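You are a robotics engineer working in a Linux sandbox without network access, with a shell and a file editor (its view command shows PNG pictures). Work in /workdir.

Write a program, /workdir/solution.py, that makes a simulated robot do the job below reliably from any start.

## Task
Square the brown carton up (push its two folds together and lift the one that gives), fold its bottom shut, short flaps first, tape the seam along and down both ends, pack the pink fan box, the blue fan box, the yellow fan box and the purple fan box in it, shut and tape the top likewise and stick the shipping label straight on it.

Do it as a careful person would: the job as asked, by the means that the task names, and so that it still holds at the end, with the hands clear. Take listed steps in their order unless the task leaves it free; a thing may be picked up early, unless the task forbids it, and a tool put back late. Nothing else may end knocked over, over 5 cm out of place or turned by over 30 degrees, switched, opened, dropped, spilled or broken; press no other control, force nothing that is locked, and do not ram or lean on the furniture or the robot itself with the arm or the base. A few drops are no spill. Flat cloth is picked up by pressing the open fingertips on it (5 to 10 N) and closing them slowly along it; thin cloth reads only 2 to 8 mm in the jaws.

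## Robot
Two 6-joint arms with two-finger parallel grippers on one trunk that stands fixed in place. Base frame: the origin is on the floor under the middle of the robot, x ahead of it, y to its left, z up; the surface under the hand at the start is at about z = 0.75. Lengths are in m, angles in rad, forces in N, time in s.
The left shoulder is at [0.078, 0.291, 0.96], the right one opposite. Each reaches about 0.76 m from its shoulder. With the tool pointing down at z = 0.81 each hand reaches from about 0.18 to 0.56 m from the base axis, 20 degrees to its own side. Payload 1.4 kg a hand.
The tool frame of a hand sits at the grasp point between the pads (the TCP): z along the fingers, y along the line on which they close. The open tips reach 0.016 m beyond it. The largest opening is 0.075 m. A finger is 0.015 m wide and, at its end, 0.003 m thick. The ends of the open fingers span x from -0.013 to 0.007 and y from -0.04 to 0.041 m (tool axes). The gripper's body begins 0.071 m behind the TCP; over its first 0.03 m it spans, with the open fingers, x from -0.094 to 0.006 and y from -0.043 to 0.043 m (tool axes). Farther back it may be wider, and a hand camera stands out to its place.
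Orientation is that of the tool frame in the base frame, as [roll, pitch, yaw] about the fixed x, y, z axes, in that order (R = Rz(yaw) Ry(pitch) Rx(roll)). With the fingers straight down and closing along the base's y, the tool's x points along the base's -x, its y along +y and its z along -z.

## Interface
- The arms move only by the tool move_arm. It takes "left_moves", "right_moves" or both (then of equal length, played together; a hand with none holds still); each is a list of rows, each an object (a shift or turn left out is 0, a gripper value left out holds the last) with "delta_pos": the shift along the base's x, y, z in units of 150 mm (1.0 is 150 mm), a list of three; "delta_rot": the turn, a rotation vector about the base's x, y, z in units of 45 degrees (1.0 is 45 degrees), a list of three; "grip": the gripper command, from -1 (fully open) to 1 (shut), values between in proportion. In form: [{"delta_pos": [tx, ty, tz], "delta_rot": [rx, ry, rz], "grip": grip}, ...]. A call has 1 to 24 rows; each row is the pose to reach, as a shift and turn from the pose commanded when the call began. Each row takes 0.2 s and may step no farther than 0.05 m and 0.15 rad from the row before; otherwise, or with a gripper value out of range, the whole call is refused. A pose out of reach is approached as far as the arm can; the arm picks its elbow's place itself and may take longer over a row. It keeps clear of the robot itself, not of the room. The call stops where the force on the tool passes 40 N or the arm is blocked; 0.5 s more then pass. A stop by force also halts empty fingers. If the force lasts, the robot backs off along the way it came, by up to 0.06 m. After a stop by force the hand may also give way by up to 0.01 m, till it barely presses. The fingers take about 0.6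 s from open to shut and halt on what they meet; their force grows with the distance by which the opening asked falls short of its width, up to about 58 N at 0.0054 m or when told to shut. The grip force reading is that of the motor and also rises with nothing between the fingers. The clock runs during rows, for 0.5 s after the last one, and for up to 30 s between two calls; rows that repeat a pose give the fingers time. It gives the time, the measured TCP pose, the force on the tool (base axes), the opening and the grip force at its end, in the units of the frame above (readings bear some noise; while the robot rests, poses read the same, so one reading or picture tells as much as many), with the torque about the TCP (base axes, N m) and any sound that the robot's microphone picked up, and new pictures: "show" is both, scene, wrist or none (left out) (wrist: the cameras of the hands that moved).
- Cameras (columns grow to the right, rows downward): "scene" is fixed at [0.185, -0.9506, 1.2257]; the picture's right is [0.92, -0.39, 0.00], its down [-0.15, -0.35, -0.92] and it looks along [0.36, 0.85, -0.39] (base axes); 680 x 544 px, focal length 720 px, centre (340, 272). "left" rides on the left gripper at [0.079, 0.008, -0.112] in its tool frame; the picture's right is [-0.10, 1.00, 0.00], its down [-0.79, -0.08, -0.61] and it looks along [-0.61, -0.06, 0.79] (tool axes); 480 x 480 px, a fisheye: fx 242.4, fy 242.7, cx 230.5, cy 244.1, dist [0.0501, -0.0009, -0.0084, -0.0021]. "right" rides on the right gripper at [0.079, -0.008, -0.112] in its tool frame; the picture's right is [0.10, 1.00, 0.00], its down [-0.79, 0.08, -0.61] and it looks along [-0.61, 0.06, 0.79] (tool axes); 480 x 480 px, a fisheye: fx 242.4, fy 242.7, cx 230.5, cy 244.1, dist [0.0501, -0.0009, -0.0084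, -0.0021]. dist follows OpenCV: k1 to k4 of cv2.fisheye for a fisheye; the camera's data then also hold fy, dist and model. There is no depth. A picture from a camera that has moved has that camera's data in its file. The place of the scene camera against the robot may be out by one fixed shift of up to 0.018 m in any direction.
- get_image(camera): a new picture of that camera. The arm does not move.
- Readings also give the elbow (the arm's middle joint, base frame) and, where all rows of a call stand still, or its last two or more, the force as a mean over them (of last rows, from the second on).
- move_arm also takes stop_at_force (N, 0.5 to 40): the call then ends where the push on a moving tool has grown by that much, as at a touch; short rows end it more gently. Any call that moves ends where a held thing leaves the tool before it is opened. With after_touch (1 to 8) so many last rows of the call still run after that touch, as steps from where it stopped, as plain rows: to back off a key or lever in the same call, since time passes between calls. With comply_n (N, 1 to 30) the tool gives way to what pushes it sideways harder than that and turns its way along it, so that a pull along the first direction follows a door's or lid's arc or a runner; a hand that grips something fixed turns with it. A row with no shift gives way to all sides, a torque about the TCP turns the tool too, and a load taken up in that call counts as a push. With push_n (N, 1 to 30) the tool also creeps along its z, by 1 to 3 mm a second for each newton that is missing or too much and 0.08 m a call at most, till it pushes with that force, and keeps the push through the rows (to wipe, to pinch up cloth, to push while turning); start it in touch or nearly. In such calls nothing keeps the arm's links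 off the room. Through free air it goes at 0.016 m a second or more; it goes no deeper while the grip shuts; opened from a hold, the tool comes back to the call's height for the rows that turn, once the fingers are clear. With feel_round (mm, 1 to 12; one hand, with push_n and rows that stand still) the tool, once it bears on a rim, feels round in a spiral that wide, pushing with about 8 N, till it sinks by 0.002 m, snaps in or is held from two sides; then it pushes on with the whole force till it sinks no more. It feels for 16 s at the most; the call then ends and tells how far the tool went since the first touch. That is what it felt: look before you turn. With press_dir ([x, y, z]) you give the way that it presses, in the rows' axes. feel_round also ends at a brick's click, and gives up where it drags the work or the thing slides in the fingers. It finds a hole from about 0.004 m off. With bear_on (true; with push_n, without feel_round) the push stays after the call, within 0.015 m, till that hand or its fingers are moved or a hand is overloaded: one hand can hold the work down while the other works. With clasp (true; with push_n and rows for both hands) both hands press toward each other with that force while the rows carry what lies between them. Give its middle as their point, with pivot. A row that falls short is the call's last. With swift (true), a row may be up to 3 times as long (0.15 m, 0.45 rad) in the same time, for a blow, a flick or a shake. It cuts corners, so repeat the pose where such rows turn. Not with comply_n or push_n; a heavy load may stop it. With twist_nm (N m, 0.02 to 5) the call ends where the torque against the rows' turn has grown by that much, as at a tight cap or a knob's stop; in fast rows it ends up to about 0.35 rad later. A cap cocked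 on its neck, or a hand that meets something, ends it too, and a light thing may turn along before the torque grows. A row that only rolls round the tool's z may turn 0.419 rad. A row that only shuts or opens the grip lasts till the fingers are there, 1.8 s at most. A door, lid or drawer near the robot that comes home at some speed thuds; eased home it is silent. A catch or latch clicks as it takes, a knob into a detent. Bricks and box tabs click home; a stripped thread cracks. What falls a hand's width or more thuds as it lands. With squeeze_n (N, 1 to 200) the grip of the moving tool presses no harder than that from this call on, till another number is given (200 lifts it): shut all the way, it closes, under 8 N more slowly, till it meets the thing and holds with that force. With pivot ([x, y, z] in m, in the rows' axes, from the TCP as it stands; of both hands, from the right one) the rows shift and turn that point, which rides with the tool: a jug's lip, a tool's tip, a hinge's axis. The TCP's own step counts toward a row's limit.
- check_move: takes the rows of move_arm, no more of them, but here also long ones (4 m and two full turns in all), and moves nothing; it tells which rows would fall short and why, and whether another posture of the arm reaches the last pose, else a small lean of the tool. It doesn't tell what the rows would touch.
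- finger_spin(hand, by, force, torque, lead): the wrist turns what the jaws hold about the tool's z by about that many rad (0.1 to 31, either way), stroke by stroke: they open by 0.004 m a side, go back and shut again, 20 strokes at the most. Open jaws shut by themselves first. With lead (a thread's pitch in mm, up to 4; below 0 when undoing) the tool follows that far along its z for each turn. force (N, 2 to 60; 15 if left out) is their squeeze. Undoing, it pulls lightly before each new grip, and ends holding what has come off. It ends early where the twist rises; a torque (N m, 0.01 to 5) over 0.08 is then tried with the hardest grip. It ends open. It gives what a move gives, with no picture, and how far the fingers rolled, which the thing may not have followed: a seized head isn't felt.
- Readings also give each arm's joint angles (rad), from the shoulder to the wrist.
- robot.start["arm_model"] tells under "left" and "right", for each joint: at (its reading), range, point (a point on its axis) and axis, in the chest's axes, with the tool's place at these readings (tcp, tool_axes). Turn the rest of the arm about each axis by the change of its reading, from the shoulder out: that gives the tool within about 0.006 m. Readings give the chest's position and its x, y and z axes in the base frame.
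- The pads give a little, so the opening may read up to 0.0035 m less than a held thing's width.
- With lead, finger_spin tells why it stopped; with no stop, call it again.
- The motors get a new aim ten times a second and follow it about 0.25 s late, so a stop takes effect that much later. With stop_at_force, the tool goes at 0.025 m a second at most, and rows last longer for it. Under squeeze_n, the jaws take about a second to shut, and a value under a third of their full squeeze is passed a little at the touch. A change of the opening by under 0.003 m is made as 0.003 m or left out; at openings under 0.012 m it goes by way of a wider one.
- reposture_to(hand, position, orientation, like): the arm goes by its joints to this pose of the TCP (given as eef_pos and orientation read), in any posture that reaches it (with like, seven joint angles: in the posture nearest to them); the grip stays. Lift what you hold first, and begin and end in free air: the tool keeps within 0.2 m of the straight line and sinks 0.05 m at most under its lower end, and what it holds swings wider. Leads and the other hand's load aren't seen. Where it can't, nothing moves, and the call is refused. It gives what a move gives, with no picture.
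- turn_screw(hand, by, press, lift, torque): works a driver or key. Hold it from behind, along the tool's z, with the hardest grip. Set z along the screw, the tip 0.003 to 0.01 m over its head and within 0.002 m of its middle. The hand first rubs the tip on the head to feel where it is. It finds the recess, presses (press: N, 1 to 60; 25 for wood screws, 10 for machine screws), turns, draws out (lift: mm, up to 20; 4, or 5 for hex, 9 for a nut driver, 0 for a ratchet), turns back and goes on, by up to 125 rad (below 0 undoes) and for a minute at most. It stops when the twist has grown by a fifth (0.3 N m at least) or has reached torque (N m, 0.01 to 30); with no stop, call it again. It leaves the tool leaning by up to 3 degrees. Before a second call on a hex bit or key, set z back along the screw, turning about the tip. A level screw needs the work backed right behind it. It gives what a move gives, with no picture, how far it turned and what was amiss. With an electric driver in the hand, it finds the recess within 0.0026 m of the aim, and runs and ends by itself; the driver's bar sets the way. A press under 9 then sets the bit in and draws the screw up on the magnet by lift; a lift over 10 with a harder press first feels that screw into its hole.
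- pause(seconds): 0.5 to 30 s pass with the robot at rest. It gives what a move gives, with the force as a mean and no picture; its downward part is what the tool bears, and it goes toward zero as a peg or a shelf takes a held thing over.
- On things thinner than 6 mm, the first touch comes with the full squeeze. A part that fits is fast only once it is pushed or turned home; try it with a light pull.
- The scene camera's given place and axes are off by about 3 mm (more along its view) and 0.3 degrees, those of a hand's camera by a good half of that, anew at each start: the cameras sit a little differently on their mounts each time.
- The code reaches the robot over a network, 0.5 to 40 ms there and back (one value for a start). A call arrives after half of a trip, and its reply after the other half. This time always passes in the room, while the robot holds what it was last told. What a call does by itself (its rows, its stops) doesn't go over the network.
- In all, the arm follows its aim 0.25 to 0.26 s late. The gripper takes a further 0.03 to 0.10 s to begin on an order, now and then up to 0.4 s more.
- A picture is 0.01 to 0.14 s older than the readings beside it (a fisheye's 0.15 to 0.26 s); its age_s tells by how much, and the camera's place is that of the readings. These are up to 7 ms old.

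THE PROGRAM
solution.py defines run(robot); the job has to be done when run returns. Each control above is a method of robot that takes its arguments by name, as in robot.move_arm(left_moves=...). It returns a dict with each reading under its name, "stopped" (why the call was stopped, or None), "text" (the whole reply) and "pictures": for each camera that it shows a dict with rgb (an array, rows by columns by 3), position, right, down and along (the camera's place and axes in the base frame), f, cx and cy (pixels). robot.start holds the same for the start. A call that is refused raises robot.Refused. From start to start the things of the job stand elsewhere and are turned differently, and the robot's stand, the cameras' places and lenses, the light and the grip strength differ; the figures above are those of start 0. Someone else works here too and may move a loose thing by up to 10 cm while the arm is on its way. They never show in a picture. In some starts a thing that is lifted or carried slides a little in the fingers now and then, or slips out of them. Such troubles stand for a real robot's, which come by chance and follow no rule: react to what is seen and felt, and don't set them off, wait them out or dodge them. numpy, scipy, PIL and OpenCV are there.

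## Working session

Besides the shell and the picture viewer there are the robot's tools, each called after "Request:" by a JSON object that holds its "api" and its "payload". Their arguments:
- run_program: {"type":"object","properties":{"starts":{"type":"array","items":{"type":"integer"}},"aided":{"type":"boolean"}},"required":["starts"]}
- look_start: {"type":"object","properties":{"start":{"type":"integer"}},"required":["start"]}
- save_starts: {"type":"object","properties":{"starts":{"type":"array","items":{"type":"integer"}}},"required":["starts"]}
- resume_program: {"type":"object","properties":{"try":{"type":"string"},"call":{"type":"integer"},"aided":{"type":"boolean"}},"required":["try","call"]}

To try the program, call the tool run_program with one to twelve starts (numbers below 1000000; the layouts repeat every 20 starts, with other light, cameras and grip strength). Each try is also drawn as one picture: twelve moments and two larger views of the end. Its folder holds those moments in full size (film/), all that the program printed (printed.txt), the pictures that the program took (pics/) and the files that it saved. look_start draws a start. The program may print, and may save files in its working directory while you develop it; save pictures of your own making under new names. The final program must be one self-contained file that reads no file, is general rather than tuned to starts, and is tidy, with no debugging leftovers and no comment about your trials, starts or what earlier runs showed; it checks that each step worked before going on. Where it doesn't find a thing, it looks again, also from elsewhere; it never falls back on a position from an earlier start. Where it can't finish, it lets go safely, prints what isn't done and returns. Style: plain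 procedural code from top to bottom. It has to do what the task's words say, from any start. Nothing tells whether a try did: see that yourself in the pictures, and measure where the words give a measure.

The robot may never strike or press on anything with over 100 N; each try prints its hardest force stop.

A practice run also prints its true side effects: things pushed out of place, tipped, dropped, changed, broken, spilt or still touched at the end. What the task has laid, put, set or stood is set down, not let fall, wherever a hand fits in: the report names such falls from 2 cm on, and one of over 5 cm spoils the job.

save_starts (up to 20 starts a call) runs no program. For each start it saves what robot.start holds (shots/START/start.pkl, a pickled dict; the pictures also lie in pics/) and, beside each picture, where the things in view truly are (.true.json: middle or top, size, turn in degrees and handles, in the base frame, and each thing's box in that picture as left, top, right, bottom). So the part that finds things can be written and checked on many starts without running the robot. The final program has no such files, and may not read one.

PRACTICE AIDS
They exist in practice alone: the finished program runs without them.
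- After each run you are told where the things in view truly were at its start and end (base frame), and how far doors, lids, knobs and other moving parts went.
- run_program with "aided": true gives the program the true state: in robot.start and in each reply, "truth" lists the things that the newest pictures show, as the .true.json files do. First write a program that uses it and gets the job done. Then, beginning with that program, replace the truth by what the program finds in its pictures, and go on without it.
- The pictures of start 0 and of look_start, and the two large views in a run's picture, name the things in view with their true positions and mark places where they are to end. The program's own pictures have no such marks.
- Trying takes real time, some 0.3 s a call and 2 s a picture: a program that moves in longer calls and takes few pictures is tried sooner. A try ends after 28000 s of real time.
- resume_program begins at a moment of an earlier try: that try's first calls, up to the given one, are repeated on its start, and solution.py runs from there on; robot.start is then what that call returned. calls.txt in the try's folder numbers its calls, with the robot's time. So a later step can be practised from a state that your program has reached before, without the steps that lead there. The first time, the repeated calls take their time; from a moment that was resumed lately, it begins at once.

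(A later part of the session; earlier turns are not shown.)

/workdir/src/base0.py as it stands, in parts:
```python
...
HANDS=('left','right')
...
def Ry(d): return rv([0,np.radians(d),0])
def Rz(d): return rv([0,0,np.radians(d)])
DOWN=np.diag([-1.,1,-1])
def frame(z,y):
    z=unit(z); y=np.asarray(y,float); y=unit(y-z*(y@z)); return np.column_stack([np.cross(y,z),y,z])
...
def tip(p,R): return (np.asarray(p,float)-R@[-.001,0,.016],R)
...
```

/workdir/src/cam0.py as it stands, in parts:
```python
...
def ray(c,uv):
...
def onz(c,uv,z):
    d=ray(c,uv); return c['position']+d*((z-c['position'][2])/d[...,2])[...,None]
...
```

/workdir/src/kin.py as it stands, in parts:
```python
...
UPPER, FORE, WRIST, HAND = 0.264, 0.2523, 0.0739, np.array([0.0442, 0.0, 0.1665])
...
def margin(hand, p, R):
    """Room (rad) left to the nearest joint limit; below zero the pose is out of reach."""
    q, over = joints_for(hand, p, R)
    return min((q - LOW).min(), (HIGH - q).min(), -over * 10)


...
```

View /workdir/pics/z.png

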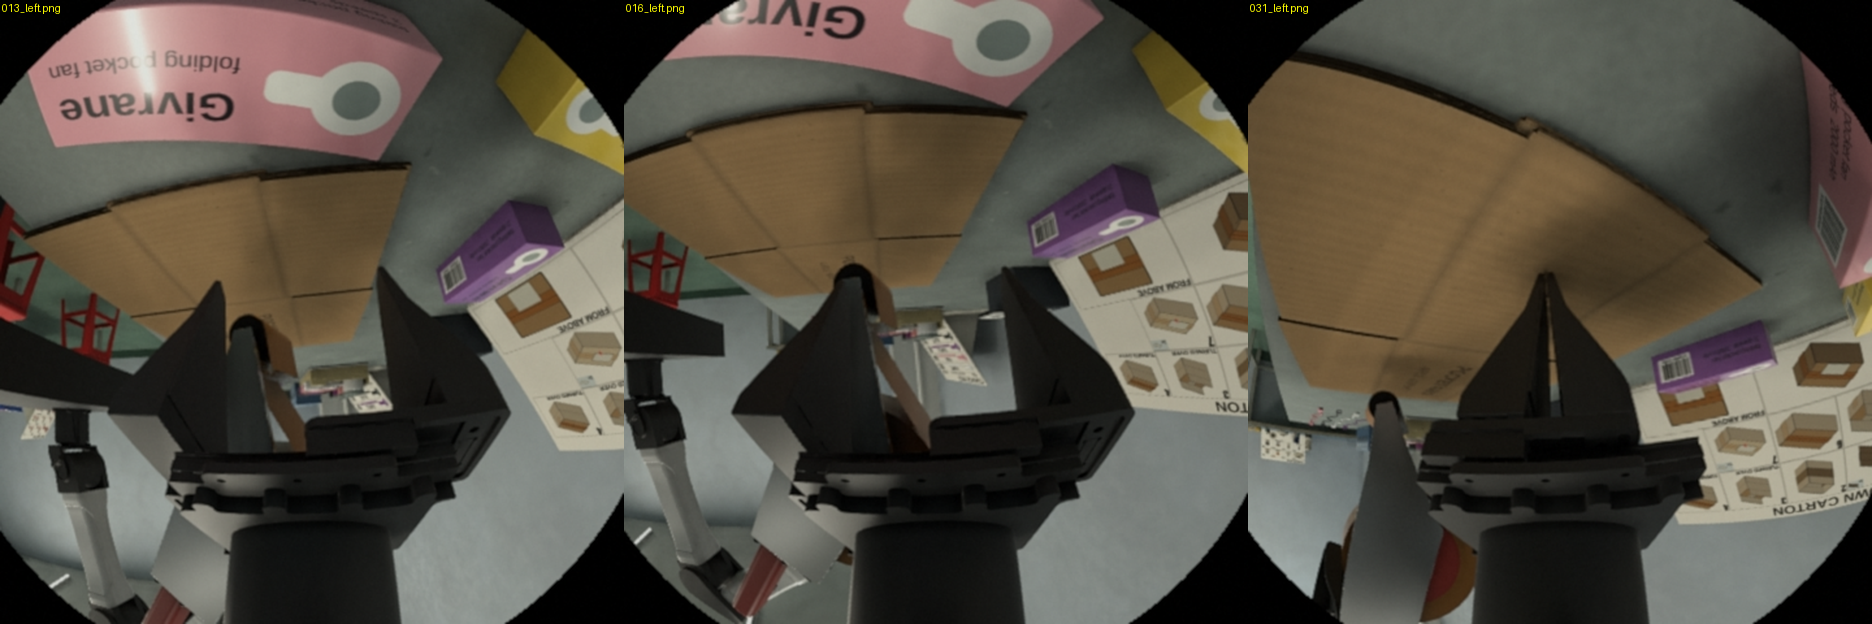

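```bash
cd /workdir
cat > t1.py <<'EOF'
for f in ('base0','kin','cam0'): exec(open(f'src/{f}.py').read())
def sc(s): return pickle.load(open(f'shots/{s}/start.pkl','rb'))['pictures']['scene']
def tri(obs):
    A=np.zeros((3,3));b=np.zeros(3)
    for c,uv in obs:
        d=ray(c,uv);M=np.eye(3)-np.outer(d,d);A+=M;b+=M@c['position']
    return np.linalg.solve(A,b)
print(tri([(sc(7),(225,398)),(sc(16),(572,376)),(sc(9),(296,439))]), tri([(sc(7),(225,455)),(sc(17),(244,466)),(sc(0),(76,524))]))
print(tri([(sc(11),(440,417)),(sc(14),(484,495))]),tri([(sc(11),(439,443)),(sc(14),(480,518))]))
print('table16',onz(sc(16),[(157,110),(165,400),(670,385),(670,67)],.75))
print('table6',onz(sc(6),[(205,443),(165,245),(675,290)],.75))
print('table14',onz(sc(14),[(386,477),(0,380),(573,130)],.75))
print('table11',onz(sc(11),[(440,450),(0,410),(470,198)],.75))
def clasp(h,c,yaw,k,psi,sg):
    s=1 if h=='right' else -1; C=Rz(yaw); k=np.radians(k)
    R=C@Ry(psi)@frame([np.sin(k),s*np.cos(k),0],[0,0,sg*s]); return tip(c+C@[0,-s*.1235,0],R)
for c,yaw in (([.31,-.07],8),([.34,-.15],-12),([.41,.025],33),([.5,-.06],-8)):
  for k in (40,):
    for sg in (1,-1):
        out=[]
        for psi in (0,15,30,45,90,105,120,135):
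            cc=np.r_[c,.84 if psi<50 else .89]
            out.append('%d:%.2f/%.2f(%.2f)'%(psi,*[margin(h,*clasp(h,cc,yaw,k,psi,sg)) for h in HANDS],min((lambda p,R:(p-R@HAND)[0]-.074*np.cos(np.radians(psi)))(*clasp(h,cc,yaw,k,psi,sg)) for h in HANDS)))
        print(c,k,sg,' '.join(out))
EOF
python3 t1.py
```

```text
[ 0.1652 -0.4309  0.8681] [ 0.1661 -0.4378  0.8031]
[0.2154 0.3334 0.7645] [0.2171 0.3225 0.7186]
table16 [[ 0.8241  0.3169  0.75  ]
 [ 0.1985  0.3226  0.75  ]
 [ 0.1256 -0.6485  0.75  ]
 [ 0.8123 -0.8106  0.75  ]]
table6 [[ 0.1772  0.3191  0.75  ]
 [ 0.6153  0.3118  0.75  ]
 [ 0.1807 -0.7223  0.75  ]]
table14 [[ 0.3051  0.3408  0.75  ]
 [ 0.8884  0.3531  0.75  ]
 [ 0.2732 -1.3718  0.75  ]]
table11 [[ 0.2379  0.38    0.75  ]
 [ 0.8676  0.3926  0.75  ]
 [ 0.2485 -1.2487  0.75  ]]
[0.31, -0.07] 40 1 0:-1.18/-0.76(0.11) 15:-0.92/0.24(0.12) 30:-0.51/0.34(0.13) 45:0.00/0.45(0.16) 90:-0.23/0.51(0.27) 105:-0.24/0.29(0.31) 120:-0.22/0.08(0.35) 135:-0.15/-0.12(0.38)
[0.31, -0.07] 40 -1 0:-1.07/-1.35(0.05) 15:-0.70/-0.61(0.06) 30:-0.12/-0.01(0.08) 45:0.08/0.16(0.12) 90:0.62/0.26(0.28) 105:0.73/0.21(0.33) 120:0.57/-0.03(0.39) 135:0.44/-0.27(0.43)
[0.34, -0.15] 40 1 0:-0.38/-1.01(0.12) 15:-0.06/0.13(0.13) 30:0.31/0.22(0.14) 45:0.23/0.34(0.17) 90:0.12/0.56(0.28) 105:0.13/0.36(0.32) 120:0.16/0.17(0.36) 135:0.02/-0.01(0.39)
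[0.34, -0.15] 40 -1 0:-0.54/-1.68(0.07) 15:-0.17/-1.25(0.08) 30:0.29/-0.16(0.10) 45:0.54/0.04(0.13) 90:0.74/0.30(0.29) 105:0.63/0.29(0.35) 120:0.22/0.07(0.40) 135:-0.43/-0.15(0.45)
[0.41, 0.025] 40 1 0:-1.29/0.15(0.11) 15:-1.05/0.22(0.11) 30:-0.69/0.32(0.13) 45:-0.19/0.44(0.15) 90:-0.46/-0.40(0.25) 105:-0.51/-0.55(0.29) 120:-0.53/-0.73(0.32) 135:-0.50/-0.96(0.35)
[0.41, 0.025] 40 -1 0:-0.97/-0.15(0.08) 15:-0.55/0.09(0.09) 30:0.00/-0.09(0.11) 45:0.09/-0.14(0.14) 90:0.52/-0.44(0.28) 105:0.64/-0.59(0.33) 120:0.62/-0.92(0.38) 135:0.45/-1.26(0.42)
[0.5, -0.06] 40 1 0:0.02/-0.29(0.30) 15:0.38/0.09(0.31) 30:0.48/0.47(0.32) 45:0.48/0.46(0.35) 90:0.43/0.46(0.46) 105:-0.09/0.37(0.50) 120:-0.43/0.01(0.54) 135:-0.65/-0.36(0.57)
[0.5, -0.06] 40 -1 0:-0.20/-0.55(0.24) 15:0.19/-0.13(0.25) 30:0.60/0.40(0.27) 45:0.64/0.58(0.31) 90:0.32/0.68(0.47) 105:-0.22/0.28(0.52) 120:-0.71/-0.22(0.58) 135:-1.13/-0.63(0.62)
```

```bash
cd /workdir; ls; cat mk.sh; cat src/base0.py; cat src/kin.py; cat src/cam0.py; ls exp runs
```

```text
exp
mk.sh
mont.py
pics
runs
shots
solution.py
src
start0
t1.py
t_kin.py
#!/bin/bash
cd /workdir; cat src/base0.py src/kin.py src/cam0.py "$@" > solution.py
import numpy as np, cv2, pickle, os, time
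from scipy.spatial.transform import Rotation as Rot
np.set_printoptions(precision=4, suppress=True, linewidth=200)
HANDS=('left','right')
S={}
def rv(v): return Rot.from_rotvec(np.asarray(v,float)).as_matrix()
def vr(R): return Rot.from_matrix(R).as_rotvec()
def unit(v):
    v=np.asarray(v,float); return v/np.linalg.norm(v)
def Rx(d): return rv([np.radians(d),0,0])
def Ry(d): return rv([0,np.radians(d),0])
def Rz(d): return rv([0,0,np.radians(d)])
DOWN=np.diag([-1.,1,-1])
def frame(z,y):
    z=unit(z); y=np.asarray(y,float); y=unit(y-z*(y@z)); return np.column_stack([np.cross(y,z),y,z])
def pose(h,r=None):
    r=r or S['r']
    return np.array(r[h+'_eef_pos'],float), Rot.from_euler('xyz',r[h+'_orientation']).as_matrix()
def init(robot):
    S['robot']=robot; S['r']=robot.start; S['cmd']={h:pose(h) for h in HANDS}; S['log']=[]
def note(r):
    if 'left_eef_pos' in r: S['r']=r
    S['log'].append(r); return r
def dump():
    pickle.dump(S['log'],open('log.pkl','wb'))
def interp(a,b,s):
    return a[0]+(b[0]-a[0])*s, rv(vr(b[1]@a[1].T)*s)@a[1]
def play(paths,grip=None,show=None,**kw):
    grip=grip or {}
    n=len(next(iter(paths.values())))
    for h,P in paths.items():
        m=[margin(h,*x) for x in P]
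        if min(m)<0.01: print('REACH',h,int(np.argmin(m)),len(m),joints_for(h,*P[int(np.argmin(m))]))
    for i in range(0,n,24):
        a={}
        for h,P in paths.items():
            p0,R0=S['cmd'][h]; rows=[]
            for p,R in P[i:i+24]:
                row={'delta_pos':((p-p0)/.15).tolist(),'delta_rot':(vr(R@R0.T)/(np.pi/4)).tolist()}
                if h in grip: row['grip']=float(grip[h])
                rows.append(row)
            a[h+'_moves']=rows
        if show and i+24>=n: a['show']=show
        r=note(S['robot'].move_arm(**a,**kw))
        for h,P in paths.items():
            S['cmd'][h]=pose(h) if r['stopped'] else P[i:i+24][-1]
        r['cmd']=dict(S['cmd'])
        if r['stopped']:
            print('STOP',r['stopped']); break
    return r
def go(left=None,right=None,step=.04,turn=.13,hold=0,**kw):
    T={h:t for h,t in (('left',left),('right',right)) if t is not None}
    T={h:(t if isinstance(t,list) else [t]) for h,t in T.items()}
    cur={h:S['cmd'][h] for h in T}; paths={h:[] for h in T}
    for k in range(len(next(iter(T.values())))):
        nx={h:(cur[h][0] if T[h][k][0] is None else np.array(T[h][k][0],float),cur[h][1] if T[h][k][1] is None else T[h][k][1]) for h in T}
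        n=max(1,int(np.ceil(max(max(np.linalg.norm(nx[h][0]-cur[h][0])/step,np.linalg.norm(vr(nx[h][1]@cur[h][1].T))/turn) for h in T))))
        for h in T: paths[h]+=[interp(cur[h],nx[h],(i+1)/n) for i in range(n)]
        cur=nx
    for h in T: paths[h]+=[cur[h]]*hold
    return play(paths,**kw)
def st(tag='',hs=HANDS):
    r=S['r']
    for h in hs:
        p,R=pose(h); c=S['cmd'][h]
        print(tag,'t=%.1f'%r['t'],h[0],'p',p,'err',((p-c[0])*1000).round(1),np.degrees(vr(R@c[1].T)).round(1),'F',r[h+'_force'],'w',r[h+'_gripper_width'],r[h+'_gripper_force'])
def pic(c): return note(S['robot'].get_image(camera=c))
def tr(r=None,tag=''):
    r=r or pic('scene')
    T={t['name']:t for t in r.get('truth',[])}
    c=T.get('brown carton',{})
    print(tag,'C',c.get('centre'),c.get('yaw'),c.get('tilt'),' '.join('%s=%s'%(''.join(w[:2] for w in n.split()[2:]),t['now']) for n,t in sorted(T.items()) if 'now' in t))
    return T

def tip(p,R): return (np.asarray(p,float)-R@[-.001,0,.016],R)
def tips(): return np.array([ (pose(h)[0]+pose(h)[1]@[0,0,.016]) for h in HANDS]).ravel()
def variant(): return int(os.getcwd().split('start')[-1].split('_')[0])//20
def tt(tag=''): return tr(S['r'],tag)
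def cframe(c,yaw):
    R=Rz(yaw+90); o=np.array([c[0],c[1],.75])
    return (lambda *p: o+R@np.array(p,float)), R
def ang(n,r=None):
    for t in (r or S['r'])['truth']:
        if t['name']=='brown carton '+n: return t['now']
def resume(robot,run):
    init(robot)
    for r in pickle.load(open(f'/workdir/runs/{run}/log.pkl','rb')):
        if 'cmd' in r and abs(r['t']-robot.start['t'])<.15: S['cmd']=r['cmd']; return
    print('NO CMD')
def cnow(r=None):
    c=[t for t in (r or S['r'])['truth'] if t['name']=='brown carton'][0]
    return cframe(c['centre'],c['yaw'])
def gunT(r=None):
    for t in (r or S['r'])['truth']:
        if t['name']=='red tape gun': return {k:t[k] for k in ('centre','yaw','tilt','handles','foot_top_z')}
def others(r=None):
    return [t for t in (r or S['r'])['truth'] if 'tape' in t['name'] and 'gun' not in t['name']]
def Gf(al,az):
    X=Rz(az)@Ry(al)@[1,0,0]; Y=Rz(az)@Ry(al)@[0,0,1]; return np.column_stack([X,Y,np.cross(X,Y)])
def gin(tag=''):
    g=gunT(); p,R=pose('right')
    if not g: print(tag,'gun unseen'); return
    d=R.T@(np.array(g['centre'])-g['handles'][0]); print(tag,'beta %.0f'%np.degrees(np.arctan2(-d[0],d[2])),'h',R.T@(g['handles'][0]-p),g['foot_top_z'],g['tilt'],'F',S['r']['right_force'],S['r']['right_moment'],S['r']['right_gripper_width'],S['r'].get('sound',''))
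# ---- arm kinematics: yaw, three parallel pitch joints, wrist swing, roll ----
SHOULDER = {'left': np.array([0.06, 0.3, 0.96]), 'right': np.array([0.06, -0.3, 0.96])}
UPPER, FORE, WRIST, HAND = 0.264, 0.2523, 0.0739, np.array([0.0442, 0.0, 0.1665])
FORE_BEND = 0.2402
LOW = np.array([-2.5, -1.53589, 0.03491, -1.53589, -1.53589, -2.05949])
HIGH = np.array([2.5, 2.05949, 3.05433, 1.53589, 1.53589, 2.05949])


def joints_for(hand, p, R):
    """Joint angles for a tool pose, and how far (m) the wrist lies beyond the stretched arm."""
    w = np.asarray(p) - R @ HAND - SHOULDER[hand]
    yaw = np.arctan2(w[1], w[0])
    c, s = np.cos(yaw), np.sin(yaw)
    L = np.array([[c, s, 0], [-s, c, 0], [0, 0, 1]]) @ R
    swing = np.arcsin(np.clip(L[1, 2], -1, 1))
    dip = np.arctan2(-L[2, 2], L[0, 2])
    roll = np.arctan2(L[1, 0], L[1, 1])
    r = np.hypot(w[0], w[1]) - 0.02 - WRIST * np.cos(dip)
    z = w[2] + WRIST * np.sin(dip)
    d = np.hypot(r, z)
    a = np.arccos(np.clip((UPPER ** 2 + d * d - FORE ** 2) / (2 * UPPER * d), -1, 1))
    b = np.arccos(np.clip((UPPER ** 2 + FORE ** 2 - d * d) / (2 * UPPER * FORE), -1, 1))
    lift = np.pi / 2 - np.arctan2(z, r) - a
    elbow = np.pi - b + FORE_BEND
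    return np.array([yaw, lift, elbow, dip + np.pi / 2 - lift - elbow, swing, roll]), d - UPPER - FORE


def margin(hand, p, R):
    """Room (rad) left to the nearest joint limit; below zero the pose is out of reach."""
    q, over = joints_for(hand, p, R)
    return min((q - LOW).min(), (HIGH - q).min(), -over * 10)


def tool_at(hand, q):
    """Tool pose for joint angles, and the Jacobian (rows: shift, turn)."""
    yaw, lift, elbow, pitch, swing, roll = q
    out, side, up = np.array([np.cos(yaw), np.sin(yaw), 0]), np.array([-np.sin(yaw), np.cos(yaw), 0]), np.array([0, 0, 1.])
    a2, a3 = lift + elbow - FORE_BEND, lift + elbow + pitch
    p1 = SHOULDER[hand] + 0.02 * out
    p2 = p1 + UPPER * (np.sin(lift) * out + np.cos(lift) * up)
    p3 = p2 + FORE * (np.sin(a2) * out + np.cos(a2) * up)
    ahead = np.sin(a3) * out + np.cos(a3) * up
    w = p3 + WRIST * ahead
    x0 = np.cross(side, ahead)
    z = np.cos(swing) * ahead + np.sin(swing) * side
    y0 = np.cross(z, x0)
    R = np.column_stack([np.cos(roll) * x0 + np.sin(roll) * y0, np.cos(roll) * y0 - np.sin(roll) * x0, z])
    p = w + R @ HAND
    axes = [(up, SHOULDER[hand]), (side, p1), (side, p2), (side, p3), (-x0, w), (z, w)]
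    return p, R, np.array([np.r_[np.cross(a, p - o), a] for a, o in axes]).T


STIFFNESS = np.array([80., 80, 80, 10, 10, 10])


def pressing(hand, target, force, at=None):
    """The pose to command so that the soft arm stands at target while it exerts force at a point."""
    q = joints_for(hand, *target)[0]
    p, R, J = tool_at(hand, q)
    lever = R @ [0, 0, .016] if at is None else np.asarray(at) - p
    return tool_at(hand, q + J.T @ np.r_[force, np.cross(lever, force)] / STIFFNESS)[:2]
def cam_axes(c): return np.column_stack([c['right'],c['down'],c['along']])
def proj(c,P):
    Q=(np.asarray(P,float)-c['position'])@cam_axes(c)
    if c.get('model')=='fisheye':
        r=np.hypot(Q[...,0],Q[...,1])+1e-12; t=np.arctan2(r,Q[...,2]); k=c['dist']; t2=t*t
        s=t*(1+t2*(k[0]+t2*(k[1]+t2*(k[2]+t2*k[3]))))/r
    else: s=1/np.maximum(Q[...,2],1e-6)
    return np.stack([c['cx']+c['f']*s*Q[...,0],c['cy']+c.get('fy',c['f'])*s*Q[...,1]],-1)
def ray(c,uv):
    uv=np.asarray(uv,float); x=(uv[...,0]-c['cx'])/c['f']; y=(uv[...,1]-c['cy'])/c.get('fy',c['f'])
    if c.get('model')=='fisheye':
        d=np.hypot(x,y)+1e-12; t=d.copy(); k=c['dist']
        for _ in range(8): t2=t*t; t=d/(1+t2*(k[0]+t2*(k[1]+t2*(k[2]+t2*k[3]))))
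        Q=np.stack([np.sin(t)*x/d,np.sin(t)*y/d,np.cos(t)],-1)
    else:
        Q=np.stack([x,y,np.ones_like(x)],-1); Q/=np.linalg.norm(Q,axis=-1,keepdims=True)
    return Q@cam_axes(c).T
def onz(c,uv,z):
    d=ray(c,uv); return c['position']+d*((z-c['position'][2])/d[...,2])[...,None]
def rect(c,o,ex,ey,w,h,res):
    u,v=np.meshgrid(np.arange(w),np.arange(h)); P=np.asarray(o)+u[...,None]*res*np.asarray(ex)+v[...,None]*res*np.asarray(ey)
    m=proj(c,P).astype(np.float32); return cv2.remap(c['rgb'],m[...,0],m[...,1],cv2.INTER_CUBIC)
def save(n,im): cv2.imwrite('/workdir/pics/'+n+'.png',im[...,::-1])
exp:
e1.py
e2.py
e3.py
e4.py

runs:
002_start0
003_start4
004_start4
005_start4
006_start4
007_start7
008_start7
009_start7
010_start0
011_start0
012_start7
013_start7
```

View /workdir/start0/pics/000_scene.png

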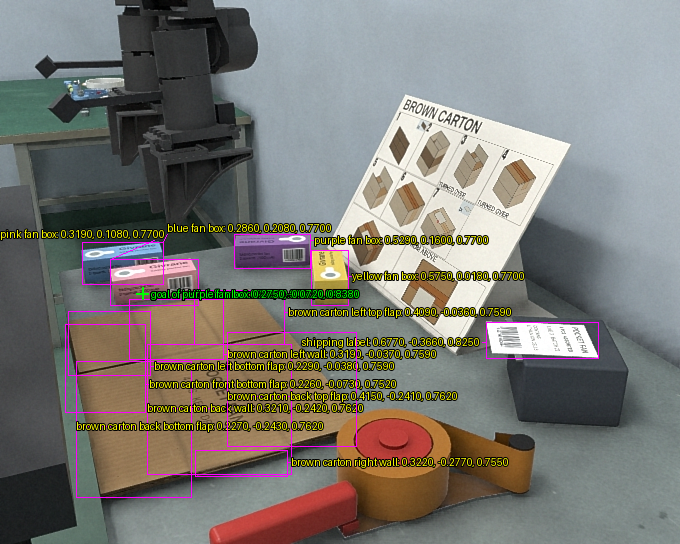

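```bash
cd /workdir; cat exp/e2.py; echo ------; cat exp/e3.py; echo -----; cat exp/e4.py; ls runs/008_start7 runs/008_start7/*/; cat runs/008_start7/calls.txt | tail -20; cat mont.py
```

```text
def run(robot):
    init(robot)
    W,C=cframe([.376,-.057],-81)
    RL=C@Rx(-30)@Ry(-15)@DOWN; RR=C@Rx(30)@Ry(-15)@DOWN
    go(left=tip(W(0,.135,.05),RL),right=tip(W(0,-.31,.05),RR),grip={'left':.95,'right':.95})
    go(left=tip(W(0,.135,-.006),RL),right=tip(W(0,-.31,-.006),RR),step=.01); st(); print(tips())
    z0=tips()[5]-.75
    pic('scene')
    for h in (.003,.005,.007,.009):
        go(left=tip(W(0,.115,-.003),RL),right=tip(W(0,-.31,z0+h),RR),step=.01)
        go(right=tip(W(0,-.28,z0+h),RR),step=.01); print('h',tips()[5]-z0-.75)
        a,b=pose('left'),pose('right')
        for f in (5,10,18,26,0):
            if f==10: b=(b[0]+[0,0,.01],b[1])
            go(left=pressing('left',a,C@[0,-f,-2]),right=pressing('right',b,C@[0,f,0]),step=.02,hold=3)
            print(f,ang('right wall'),ang('back wall'),tips(),S['r']['right_force'])
            if ang('back wall')<174: tr(); dump(); return
    tr(); dump()
------
def run(robot):
    resume(robot,'008_start7')
    W,C=cframe([.361,-.046],-80)
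    RL=C@Rx(-30)@Ry(-15)@DOWN
    def arc(a,r=.170): A=np.radians(a); return tip(W(0,-.12-r*np.cos(A),.003+r*np.sin(A)),C@Rx(30+a*.3)@Ry(-15)@DOWN)
    go(left=tip(W(0,.13,0.01),RL))
    go(left=tip(W(0,.25,0.15),RL)); tt()
    p,R=arc(90,.146)
    for d in (.03,.06,.09,.12):
        go(right=(p+C@[0,-d,-d*.3],R),step=.01,hold=3); print(d,ang('left wall'))
    for k in range(3): note(robot.pause(seconds=5)); print(ang('left wall'))
    tr(); dump()
-----
def run(robot):
    resume(robot,'012_start7')
    W,C=cframe([.376,-.057],-81)
    Rg=Ry(-30)@DOWN; pg=np.array([-.19,.034,-.008])
    def hand(o,G): return (o+G@pg,G@Rg)
    def carry(o,G,f=0): return pressing('right',pressing('right',hand(o,G),[0,0,4.3],o+G@[-.12,.05,0]),[0,0,-f],o)
    go(right=carry(np.array([.40,.0,.84]),Gf(55,25))); gin()
    go(left=([.42,.07,.83],Rz(-80)@Ry(-35)@DOWN),grip={'left':-1}); pic('left')
    go(left=([.44,.05,.87],Rz(-70)@Ry(-50)@DOWN),grip={'left':-1}); pic('left')
    go(right=carry(W(.04,-.12,.06),Gf(70,9)))
    go(left=tip(W(0,.06,.03),C@Rz(-50)@Ry(-25)@DOWN),grip={'left':.95})
    go(left=tip(W(0,.06,-.015),C@Rz(-50)@Ry(-25)@DOWN),grip={'left':.95})
    for f in (0,6,12,18):
        go(right=carry(W(.04,-.12,.026),Gf(70,9),f),step=.01,hold=3); gin(f)
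    for x in (.02,-.01,-.05):
        go(right=carry(W(x,-.12,.026),Gf(70,9),12),step=.01); gin(x)
    go(right=carry(W(-.05,-.12,.06),Gf(70,9)),step=.01); gin(x)
    pic('left'); tr(); print(others())
    dump()
runs/008_start7:
calls.txt
film
film.png
log.pkl
pics
printed.txt
solution.py

runs/008_start7/film/:
00_0s.png
01_5s.png
02_17s.png
03_23s.png
04_28s.png
05_40s.png
06_46s.png
07_58s.png
08_58s.png
09_64s.png
10_74s.png
11_74s.png

runs/008_start7/pics/:
048_scene.json
048_scene.png
060_scene.json
060_scene.png
28 44.2 s move_arm
29 45.9 s move_arm
30 47.6 s move_arm
31 50.0 s move_arm
32 51.5 s move_arm
33 52.8 s move_arm
34 54.5 s move_arm
35 55.9 s move_arm
36 57.7 s move_arm
37 57.7 s get_image
38 59.3 s move_arm
39 60.8 s move_arm
40 62.5 s move_arm
41 64.2 s move_arm
42 67.0 s move_arm
43 68.7 s move_arm
44 70.4 s move_arm
45 72.1 s move_arm
46 73.9 s move_arm
47 73.9 s get_image
#!/usr/bin/env python3
"""mont.py out cols scale files..."""
import sys
from PIL import Image, ImageDraw
out,cols,sc=sys.argv[1],int(sys.argv[2]),float(sys.argv[3])
ims=[]
for f in sys.argv[4:]:
    crop=None
    if '@' in f: f,c=f.split('@'); crop=tuple(map(int,c.split(',')))
    i=Image.open(f).convert('RGB')
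    if crop: i=i.crop(crop)
    i=i.resize((int(i.width*sc),int(i.height*sc)),Image.LANCZOS)
    ImageDraw.Draw(i).text((2,2),f.split('/')[-1],fill=(255,255,0)); ims.append(i)
w=max(i.width for i in ims);h=max(i.height for i in ims)
W=Image.new('RGB',(w*cols,h*((len(ims)+cols-1)//cols)))
for k,i in enumerate(ims): W.paste(i,(w*(k%cols),h*(k//cols)))
W.save('/workdir/pics/'+out+'.png')
```

```bash
cd /workdir; python3 -c "
import json,glob
for s in range(20):
    T={}
    for f in glob.glob(f'shots/{s}/pics/*.true.json'):
        d=json.load(open(f))
        d=d if isinstance(d,list) else d.get('things',d)
        for t in d: T[t['name']]=t
    def g(n):
        t=T.get(n)
        return '(%.2f %.2f %4.0f)'%(t['centre'][0],t['centre'][1],t.get('yaw',0)) if t else '   -   '
    print(s,'C',g('brown carton'),'G',g('red tape gun'),'L',g('shipping label'),*[g(c+' fan box') for c in ('pink','blue','yellow','purple')])
print(list(T))
for n,t in T.items(): print(t)
"
```

```text
0 C (0.32 -0.07  -89) G    -    L (0.68 -0.37 -119) (0.32 0.11   -3) (0.29 0.21   -5) (0.57 0.02   71) (0.53 0.16  161)
1 C (0.33 -0.04  -90) G (0.36 -0.48   10) L (0.58 -0.33  -90) (0.38 0.15  169) (0.26 0.15 -100) (0.55 0.12   55) (0.45 0.23    3)
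2 C (0.31 -0.07  -82) G    -    L (0.59 -0.28  -85) (0.35 0.12    3) (0.34 0.22   24) (0.51 0.21  -56) (0.61 0.21  -84)
3 C (0.30 -0.03  -81) G    -    L (0.54 -0.25  -91) (0.26 0.20   -3) (0.26 0.28   -5) (0.49 0.16  -15) (0.53 0.03  -88)
4 C (0.43 0.01  -91) G    -    L (0.77 -0.29 -117) (0.40 0.21    1) (0.55 0.20    1) (0.68 0.10  -98) (0.61 0.28  176)
5 C (0.38 -0.14  -82) G    -    L (0.78 -0.41 -110) (0.52 0.05   14) (0.48 0.15  -15) (0.67 0.09 -117) (0.68 -0.10  100)
6 C (0.34 -0.08  -85) G (0.40 -0.46   17) L (0.64 -0.33  -85) (0.33 0.14   -5) (0.33 0.23  -10) (0.49 0.12   -5) (0.48 0.22   -3)
7 C (0.38 -0.06  -81) G    -    L (0.70 -0.30  -86) (0.39 0.15  171) (0.35 0.27  172) (0.58 0.17   -1) (0.61 -0.01  -91)
8 C (0.35 -0.01  -78) G (0.47 -0.47    2) L (0.74 -0.29 -122) (0.43 0.20  -18) (0.36 0.30 -176) (0.63 0.14 -168) (0.58 0.26    5)
9 C (0.34 -0.09  -68) G    -    L (0.68 -0.32 -119) (0.43 0.14  171) (0.28 0.17  -23) (0.56 0.08  -71) (0.55 0.25  -45)
10 C (0.42 -0.03  -96) G    -    L (0.72 -0.31 -120) (0.34 0.20    4) (0.51 0.24   23) (0.63 0.05  -28) (0.65 0.19   79)
11 C (0.41 0.03  -57) G (0.47 -0.39   24) L (0.74 -0.21  -74) (0.34 0.24   30) (0.37 0.36   -3) (0.63 0.20 -143) (0.51 0.32    3)
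12 C (0.32 -0.08  -86) G (0.35 -0.53   22) L (0.60 -0.39  -85) (0.53 0.00 -136) (0.27 0.18  -11) (0.52 -0.18  111) (0.45 0.18   40)
13 C (0.34 -0.15 -102) G (0.41 -0.54   -2) L (0.64 -0.42  -95) (0.37 0.04   -9) (0.40 0.14   -7) (0.59 -0.08  -64) (0.56 0.10  167)
14 C (0.47 -0.02  -83) G (0.51 -0.43   10) L (0.73 -0.28  -90) (0.43 0.20    2) (0.43 0.28   -3) (0.69 0.09 -109) (0.59 0.23   20)
15 C (0.47 0.06  -90) G (0.51 -0.38   10) L (0.73 -0.23  -90) (0.41 0.24 -152) (0.45 0.36   12) (0.71 0.18   86) (0.66 0.32   -2)
16 C (0.39 -0.03  -96) G    -    L (0.60 -0.38  -66) (0.23 0.12    5) (0.28 0.21   10) (0.47 0.16   -6) (0.51 0.24   -8)
17 C (0.42 -0.14  -82) G    -    L (0.71 -0.40 -116) (0.43 0.08   -5) (0.38 0.21   -5) (0.58 0.15  157) (0.64 -0.12  -67)
18 C    -    G    -    L (0.75 -0.23  -98) (0.44 0.17 -164) (0.39 0.29  -27) (0.64 0.16   -1) (0.60 0.26 -163)
19 C    -    G    -    L (0.58 -0.38  -90) (0.28 0.07  167) (0.25 0.20  163) (0.53 -0.12   62) (0.45 0.18    3)
['pink fan box', 'brown carton inside', 'blue fan box', 'yellow fan box', 'purple fan box', 'shipping label', 'brown carton back wall', 'brown carton back top flap', 'brown carton right wall', 'brown carton back bottom flap', 'brown carton right top flap', 'brown carton front top flap', 'brown carton left wall', 'brown carton left top flap', 'brown carton right bottom flap', 'brown carton front bottom flap']
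{'name': 'pink fan box', 'centre': [0.282, 0.074, 0.77], 'size': [0.125, 0.05, 0.04], 'yaw': 167.0, 'tilt': 0, 'foot_top_z': [0.75, 0.79], 'box': [222, 101, 270, 191]}
{'name': 'brown carton inside', 'top': [0.28, -0.095, 0.838], 'size': [0.228, 0.158], 'yaw': -90.0}
{'name': 'blue fan box', 'centre': [0.254, 0.203, 0.77], 'size': [0.125, 0.05, 0.04], 'yaw': 163.0, 'tilt': 0, 'foot_top_z': [0.75, 0.79], 'box': [291, 72, 375, 172]}
{'name': 'yellow fan box', 'centre': [0.529, -0.123, 0.77], 'size': [0.125, 0.05, 0.04], 'yaw': 62.0, 'tilt': 0, 'foot_top_z': [0.75, 0.79], 'box': [139, 250, 196, 293]}
{'name': 'purple fan box', 'centre': [0.445, 0.185, 0.77], 'size': [0.125, 0.05, 0.04], 'yaw': 3.0, 'tilt': 0, 'foot_top_z': [0.75, 0.79], 'box': [296, 191, 330, 242]}
{'name': 'shipping label', 'centre': [0.58, -0.38, 0.825], 'size': [0.076, 0.114, 0.0], 'yaw': -90.0, 'tilt': 0, 'foot_top_z': [0.824, 0.826], 'box': [54, 290, 91, 320]}
{'name': 'brown carton back wall', 'centre': [0.325, -0.265, 0.762], 'moves': 'turns', 'axis': [-1.0, 0.0, 0.0], 'pivot': [0.325, -0.385, 0.76], 'now': 178.0, 'shut_open': [90.0, 0.0], 'box': [20, 160, 134, 230]}
{'name': 'brown carton back top flap', 'centre': [0.419, -0.265, 0.762], 'handles': [[0.454, -0.265, 0.762]], 'moves': 'turns', 'axis': [0.0, 1.0, 0.0], 'pivot': [0.376, -0.265, 0.762], 'now': 0.0, 'shut_open': [90.0, 0.0], 'box': [45, 213, 145, 257]}
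{'name': 'brown carton right wall', 'centre': [0.325, -0.3, 0.755], 'moves': 'turns', 'axis': [-1.0, 0.0, 0.0], 'pivot': [0.325, -0.215, 0.753], 'now': 2.0, 'shut_open': [90.0, 0.0]}
{'name': 'brown carton back bottom flap', 'centre': [0.231, -0.265, 0.762], 'handles': [[0.196, -0.304, 0.762]], 'moves': 'turns', 'axis': [0.0, -1.0, 0.0], 'pivot': [0.274, -0.265, 0.762], 'now': 0.0, 'shut_open': [90.0, 0.0], 'box': [0, 112, 116, 193]}
{'name': 'brown carton right top flap', 'centre': [0.415, -0.3, 0.755], 'handles': [[0.45, -0.3, 0.755]], 'moves': 'turns', 'axis': [0.0, -1.0, 0.03], 'pivot': [0.372, -0.3, 0.755], 'now': -0.0, 'shut_open': [90.0, 0.0]}
{'name': 'brown carton front top flap', 'centre': [0.419, -0.095, 0.752], 'handles': [[0.454, -0.095, 0.752]], 'moves': 'turns', 'axis': [0.0, -1.0, 0.0], 'pivot': [0.376, -0.095, 0.752], 'now': 0.0, 'shut_open': [90.0, 0.0], 'box': [130, 199, 226, 245]}
{'name': 'brown carton left wall', 'centre': [0.325, -0.06, 0.759], 'moves': 'turns', 'axis': [-1.0, 0.0, 0.0], 'pivot': [0.325, -0.145, 0.76], 'now': 2.0, 'shut_open': [90.0, 0.0], 'box': [109, 144, 221, 212]}
{'name': 'brown carton left top flap', 'centre': [0.415, -0.06, 0.759], 'handles': [[0.45, -0.06, 0.759]], 'moves': 'turns', 'axis': [0.0, 1.0, -0.03], 'pivot': [0.372, -0.06, 0.759], 'now': 0.0, 'shut_open': [90.0, 0.0], 'box': [131, 198, 226, 247]}
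{'name': 'brown carton right bottom flap', 'centre': [0.235, -0.3, 0.755], 'handles': [[0.2, -0.273, 0.754]], 'moves': 'turns', 'axis': [0.0, 1.0, -0.03], 'pivot': [0.278, -0.3, 0.755], 'now': -0.0, 'shut_open': [90.0, 0.0]}
{'name': 'brown carton front bottom flap', 'centre': [0.231, -0.095, 0.752], 'handles': [[0.196, -0.056, 0.752]], 'moves': 'turns', 'axis': [0.0, 1.0, 0.0], 'pivot': [0.274, -0.095, 0.752], 'now': 0.0, 'shut_open': [90.0, 0.0], 'box': [61, 87, 210, 168]}
```

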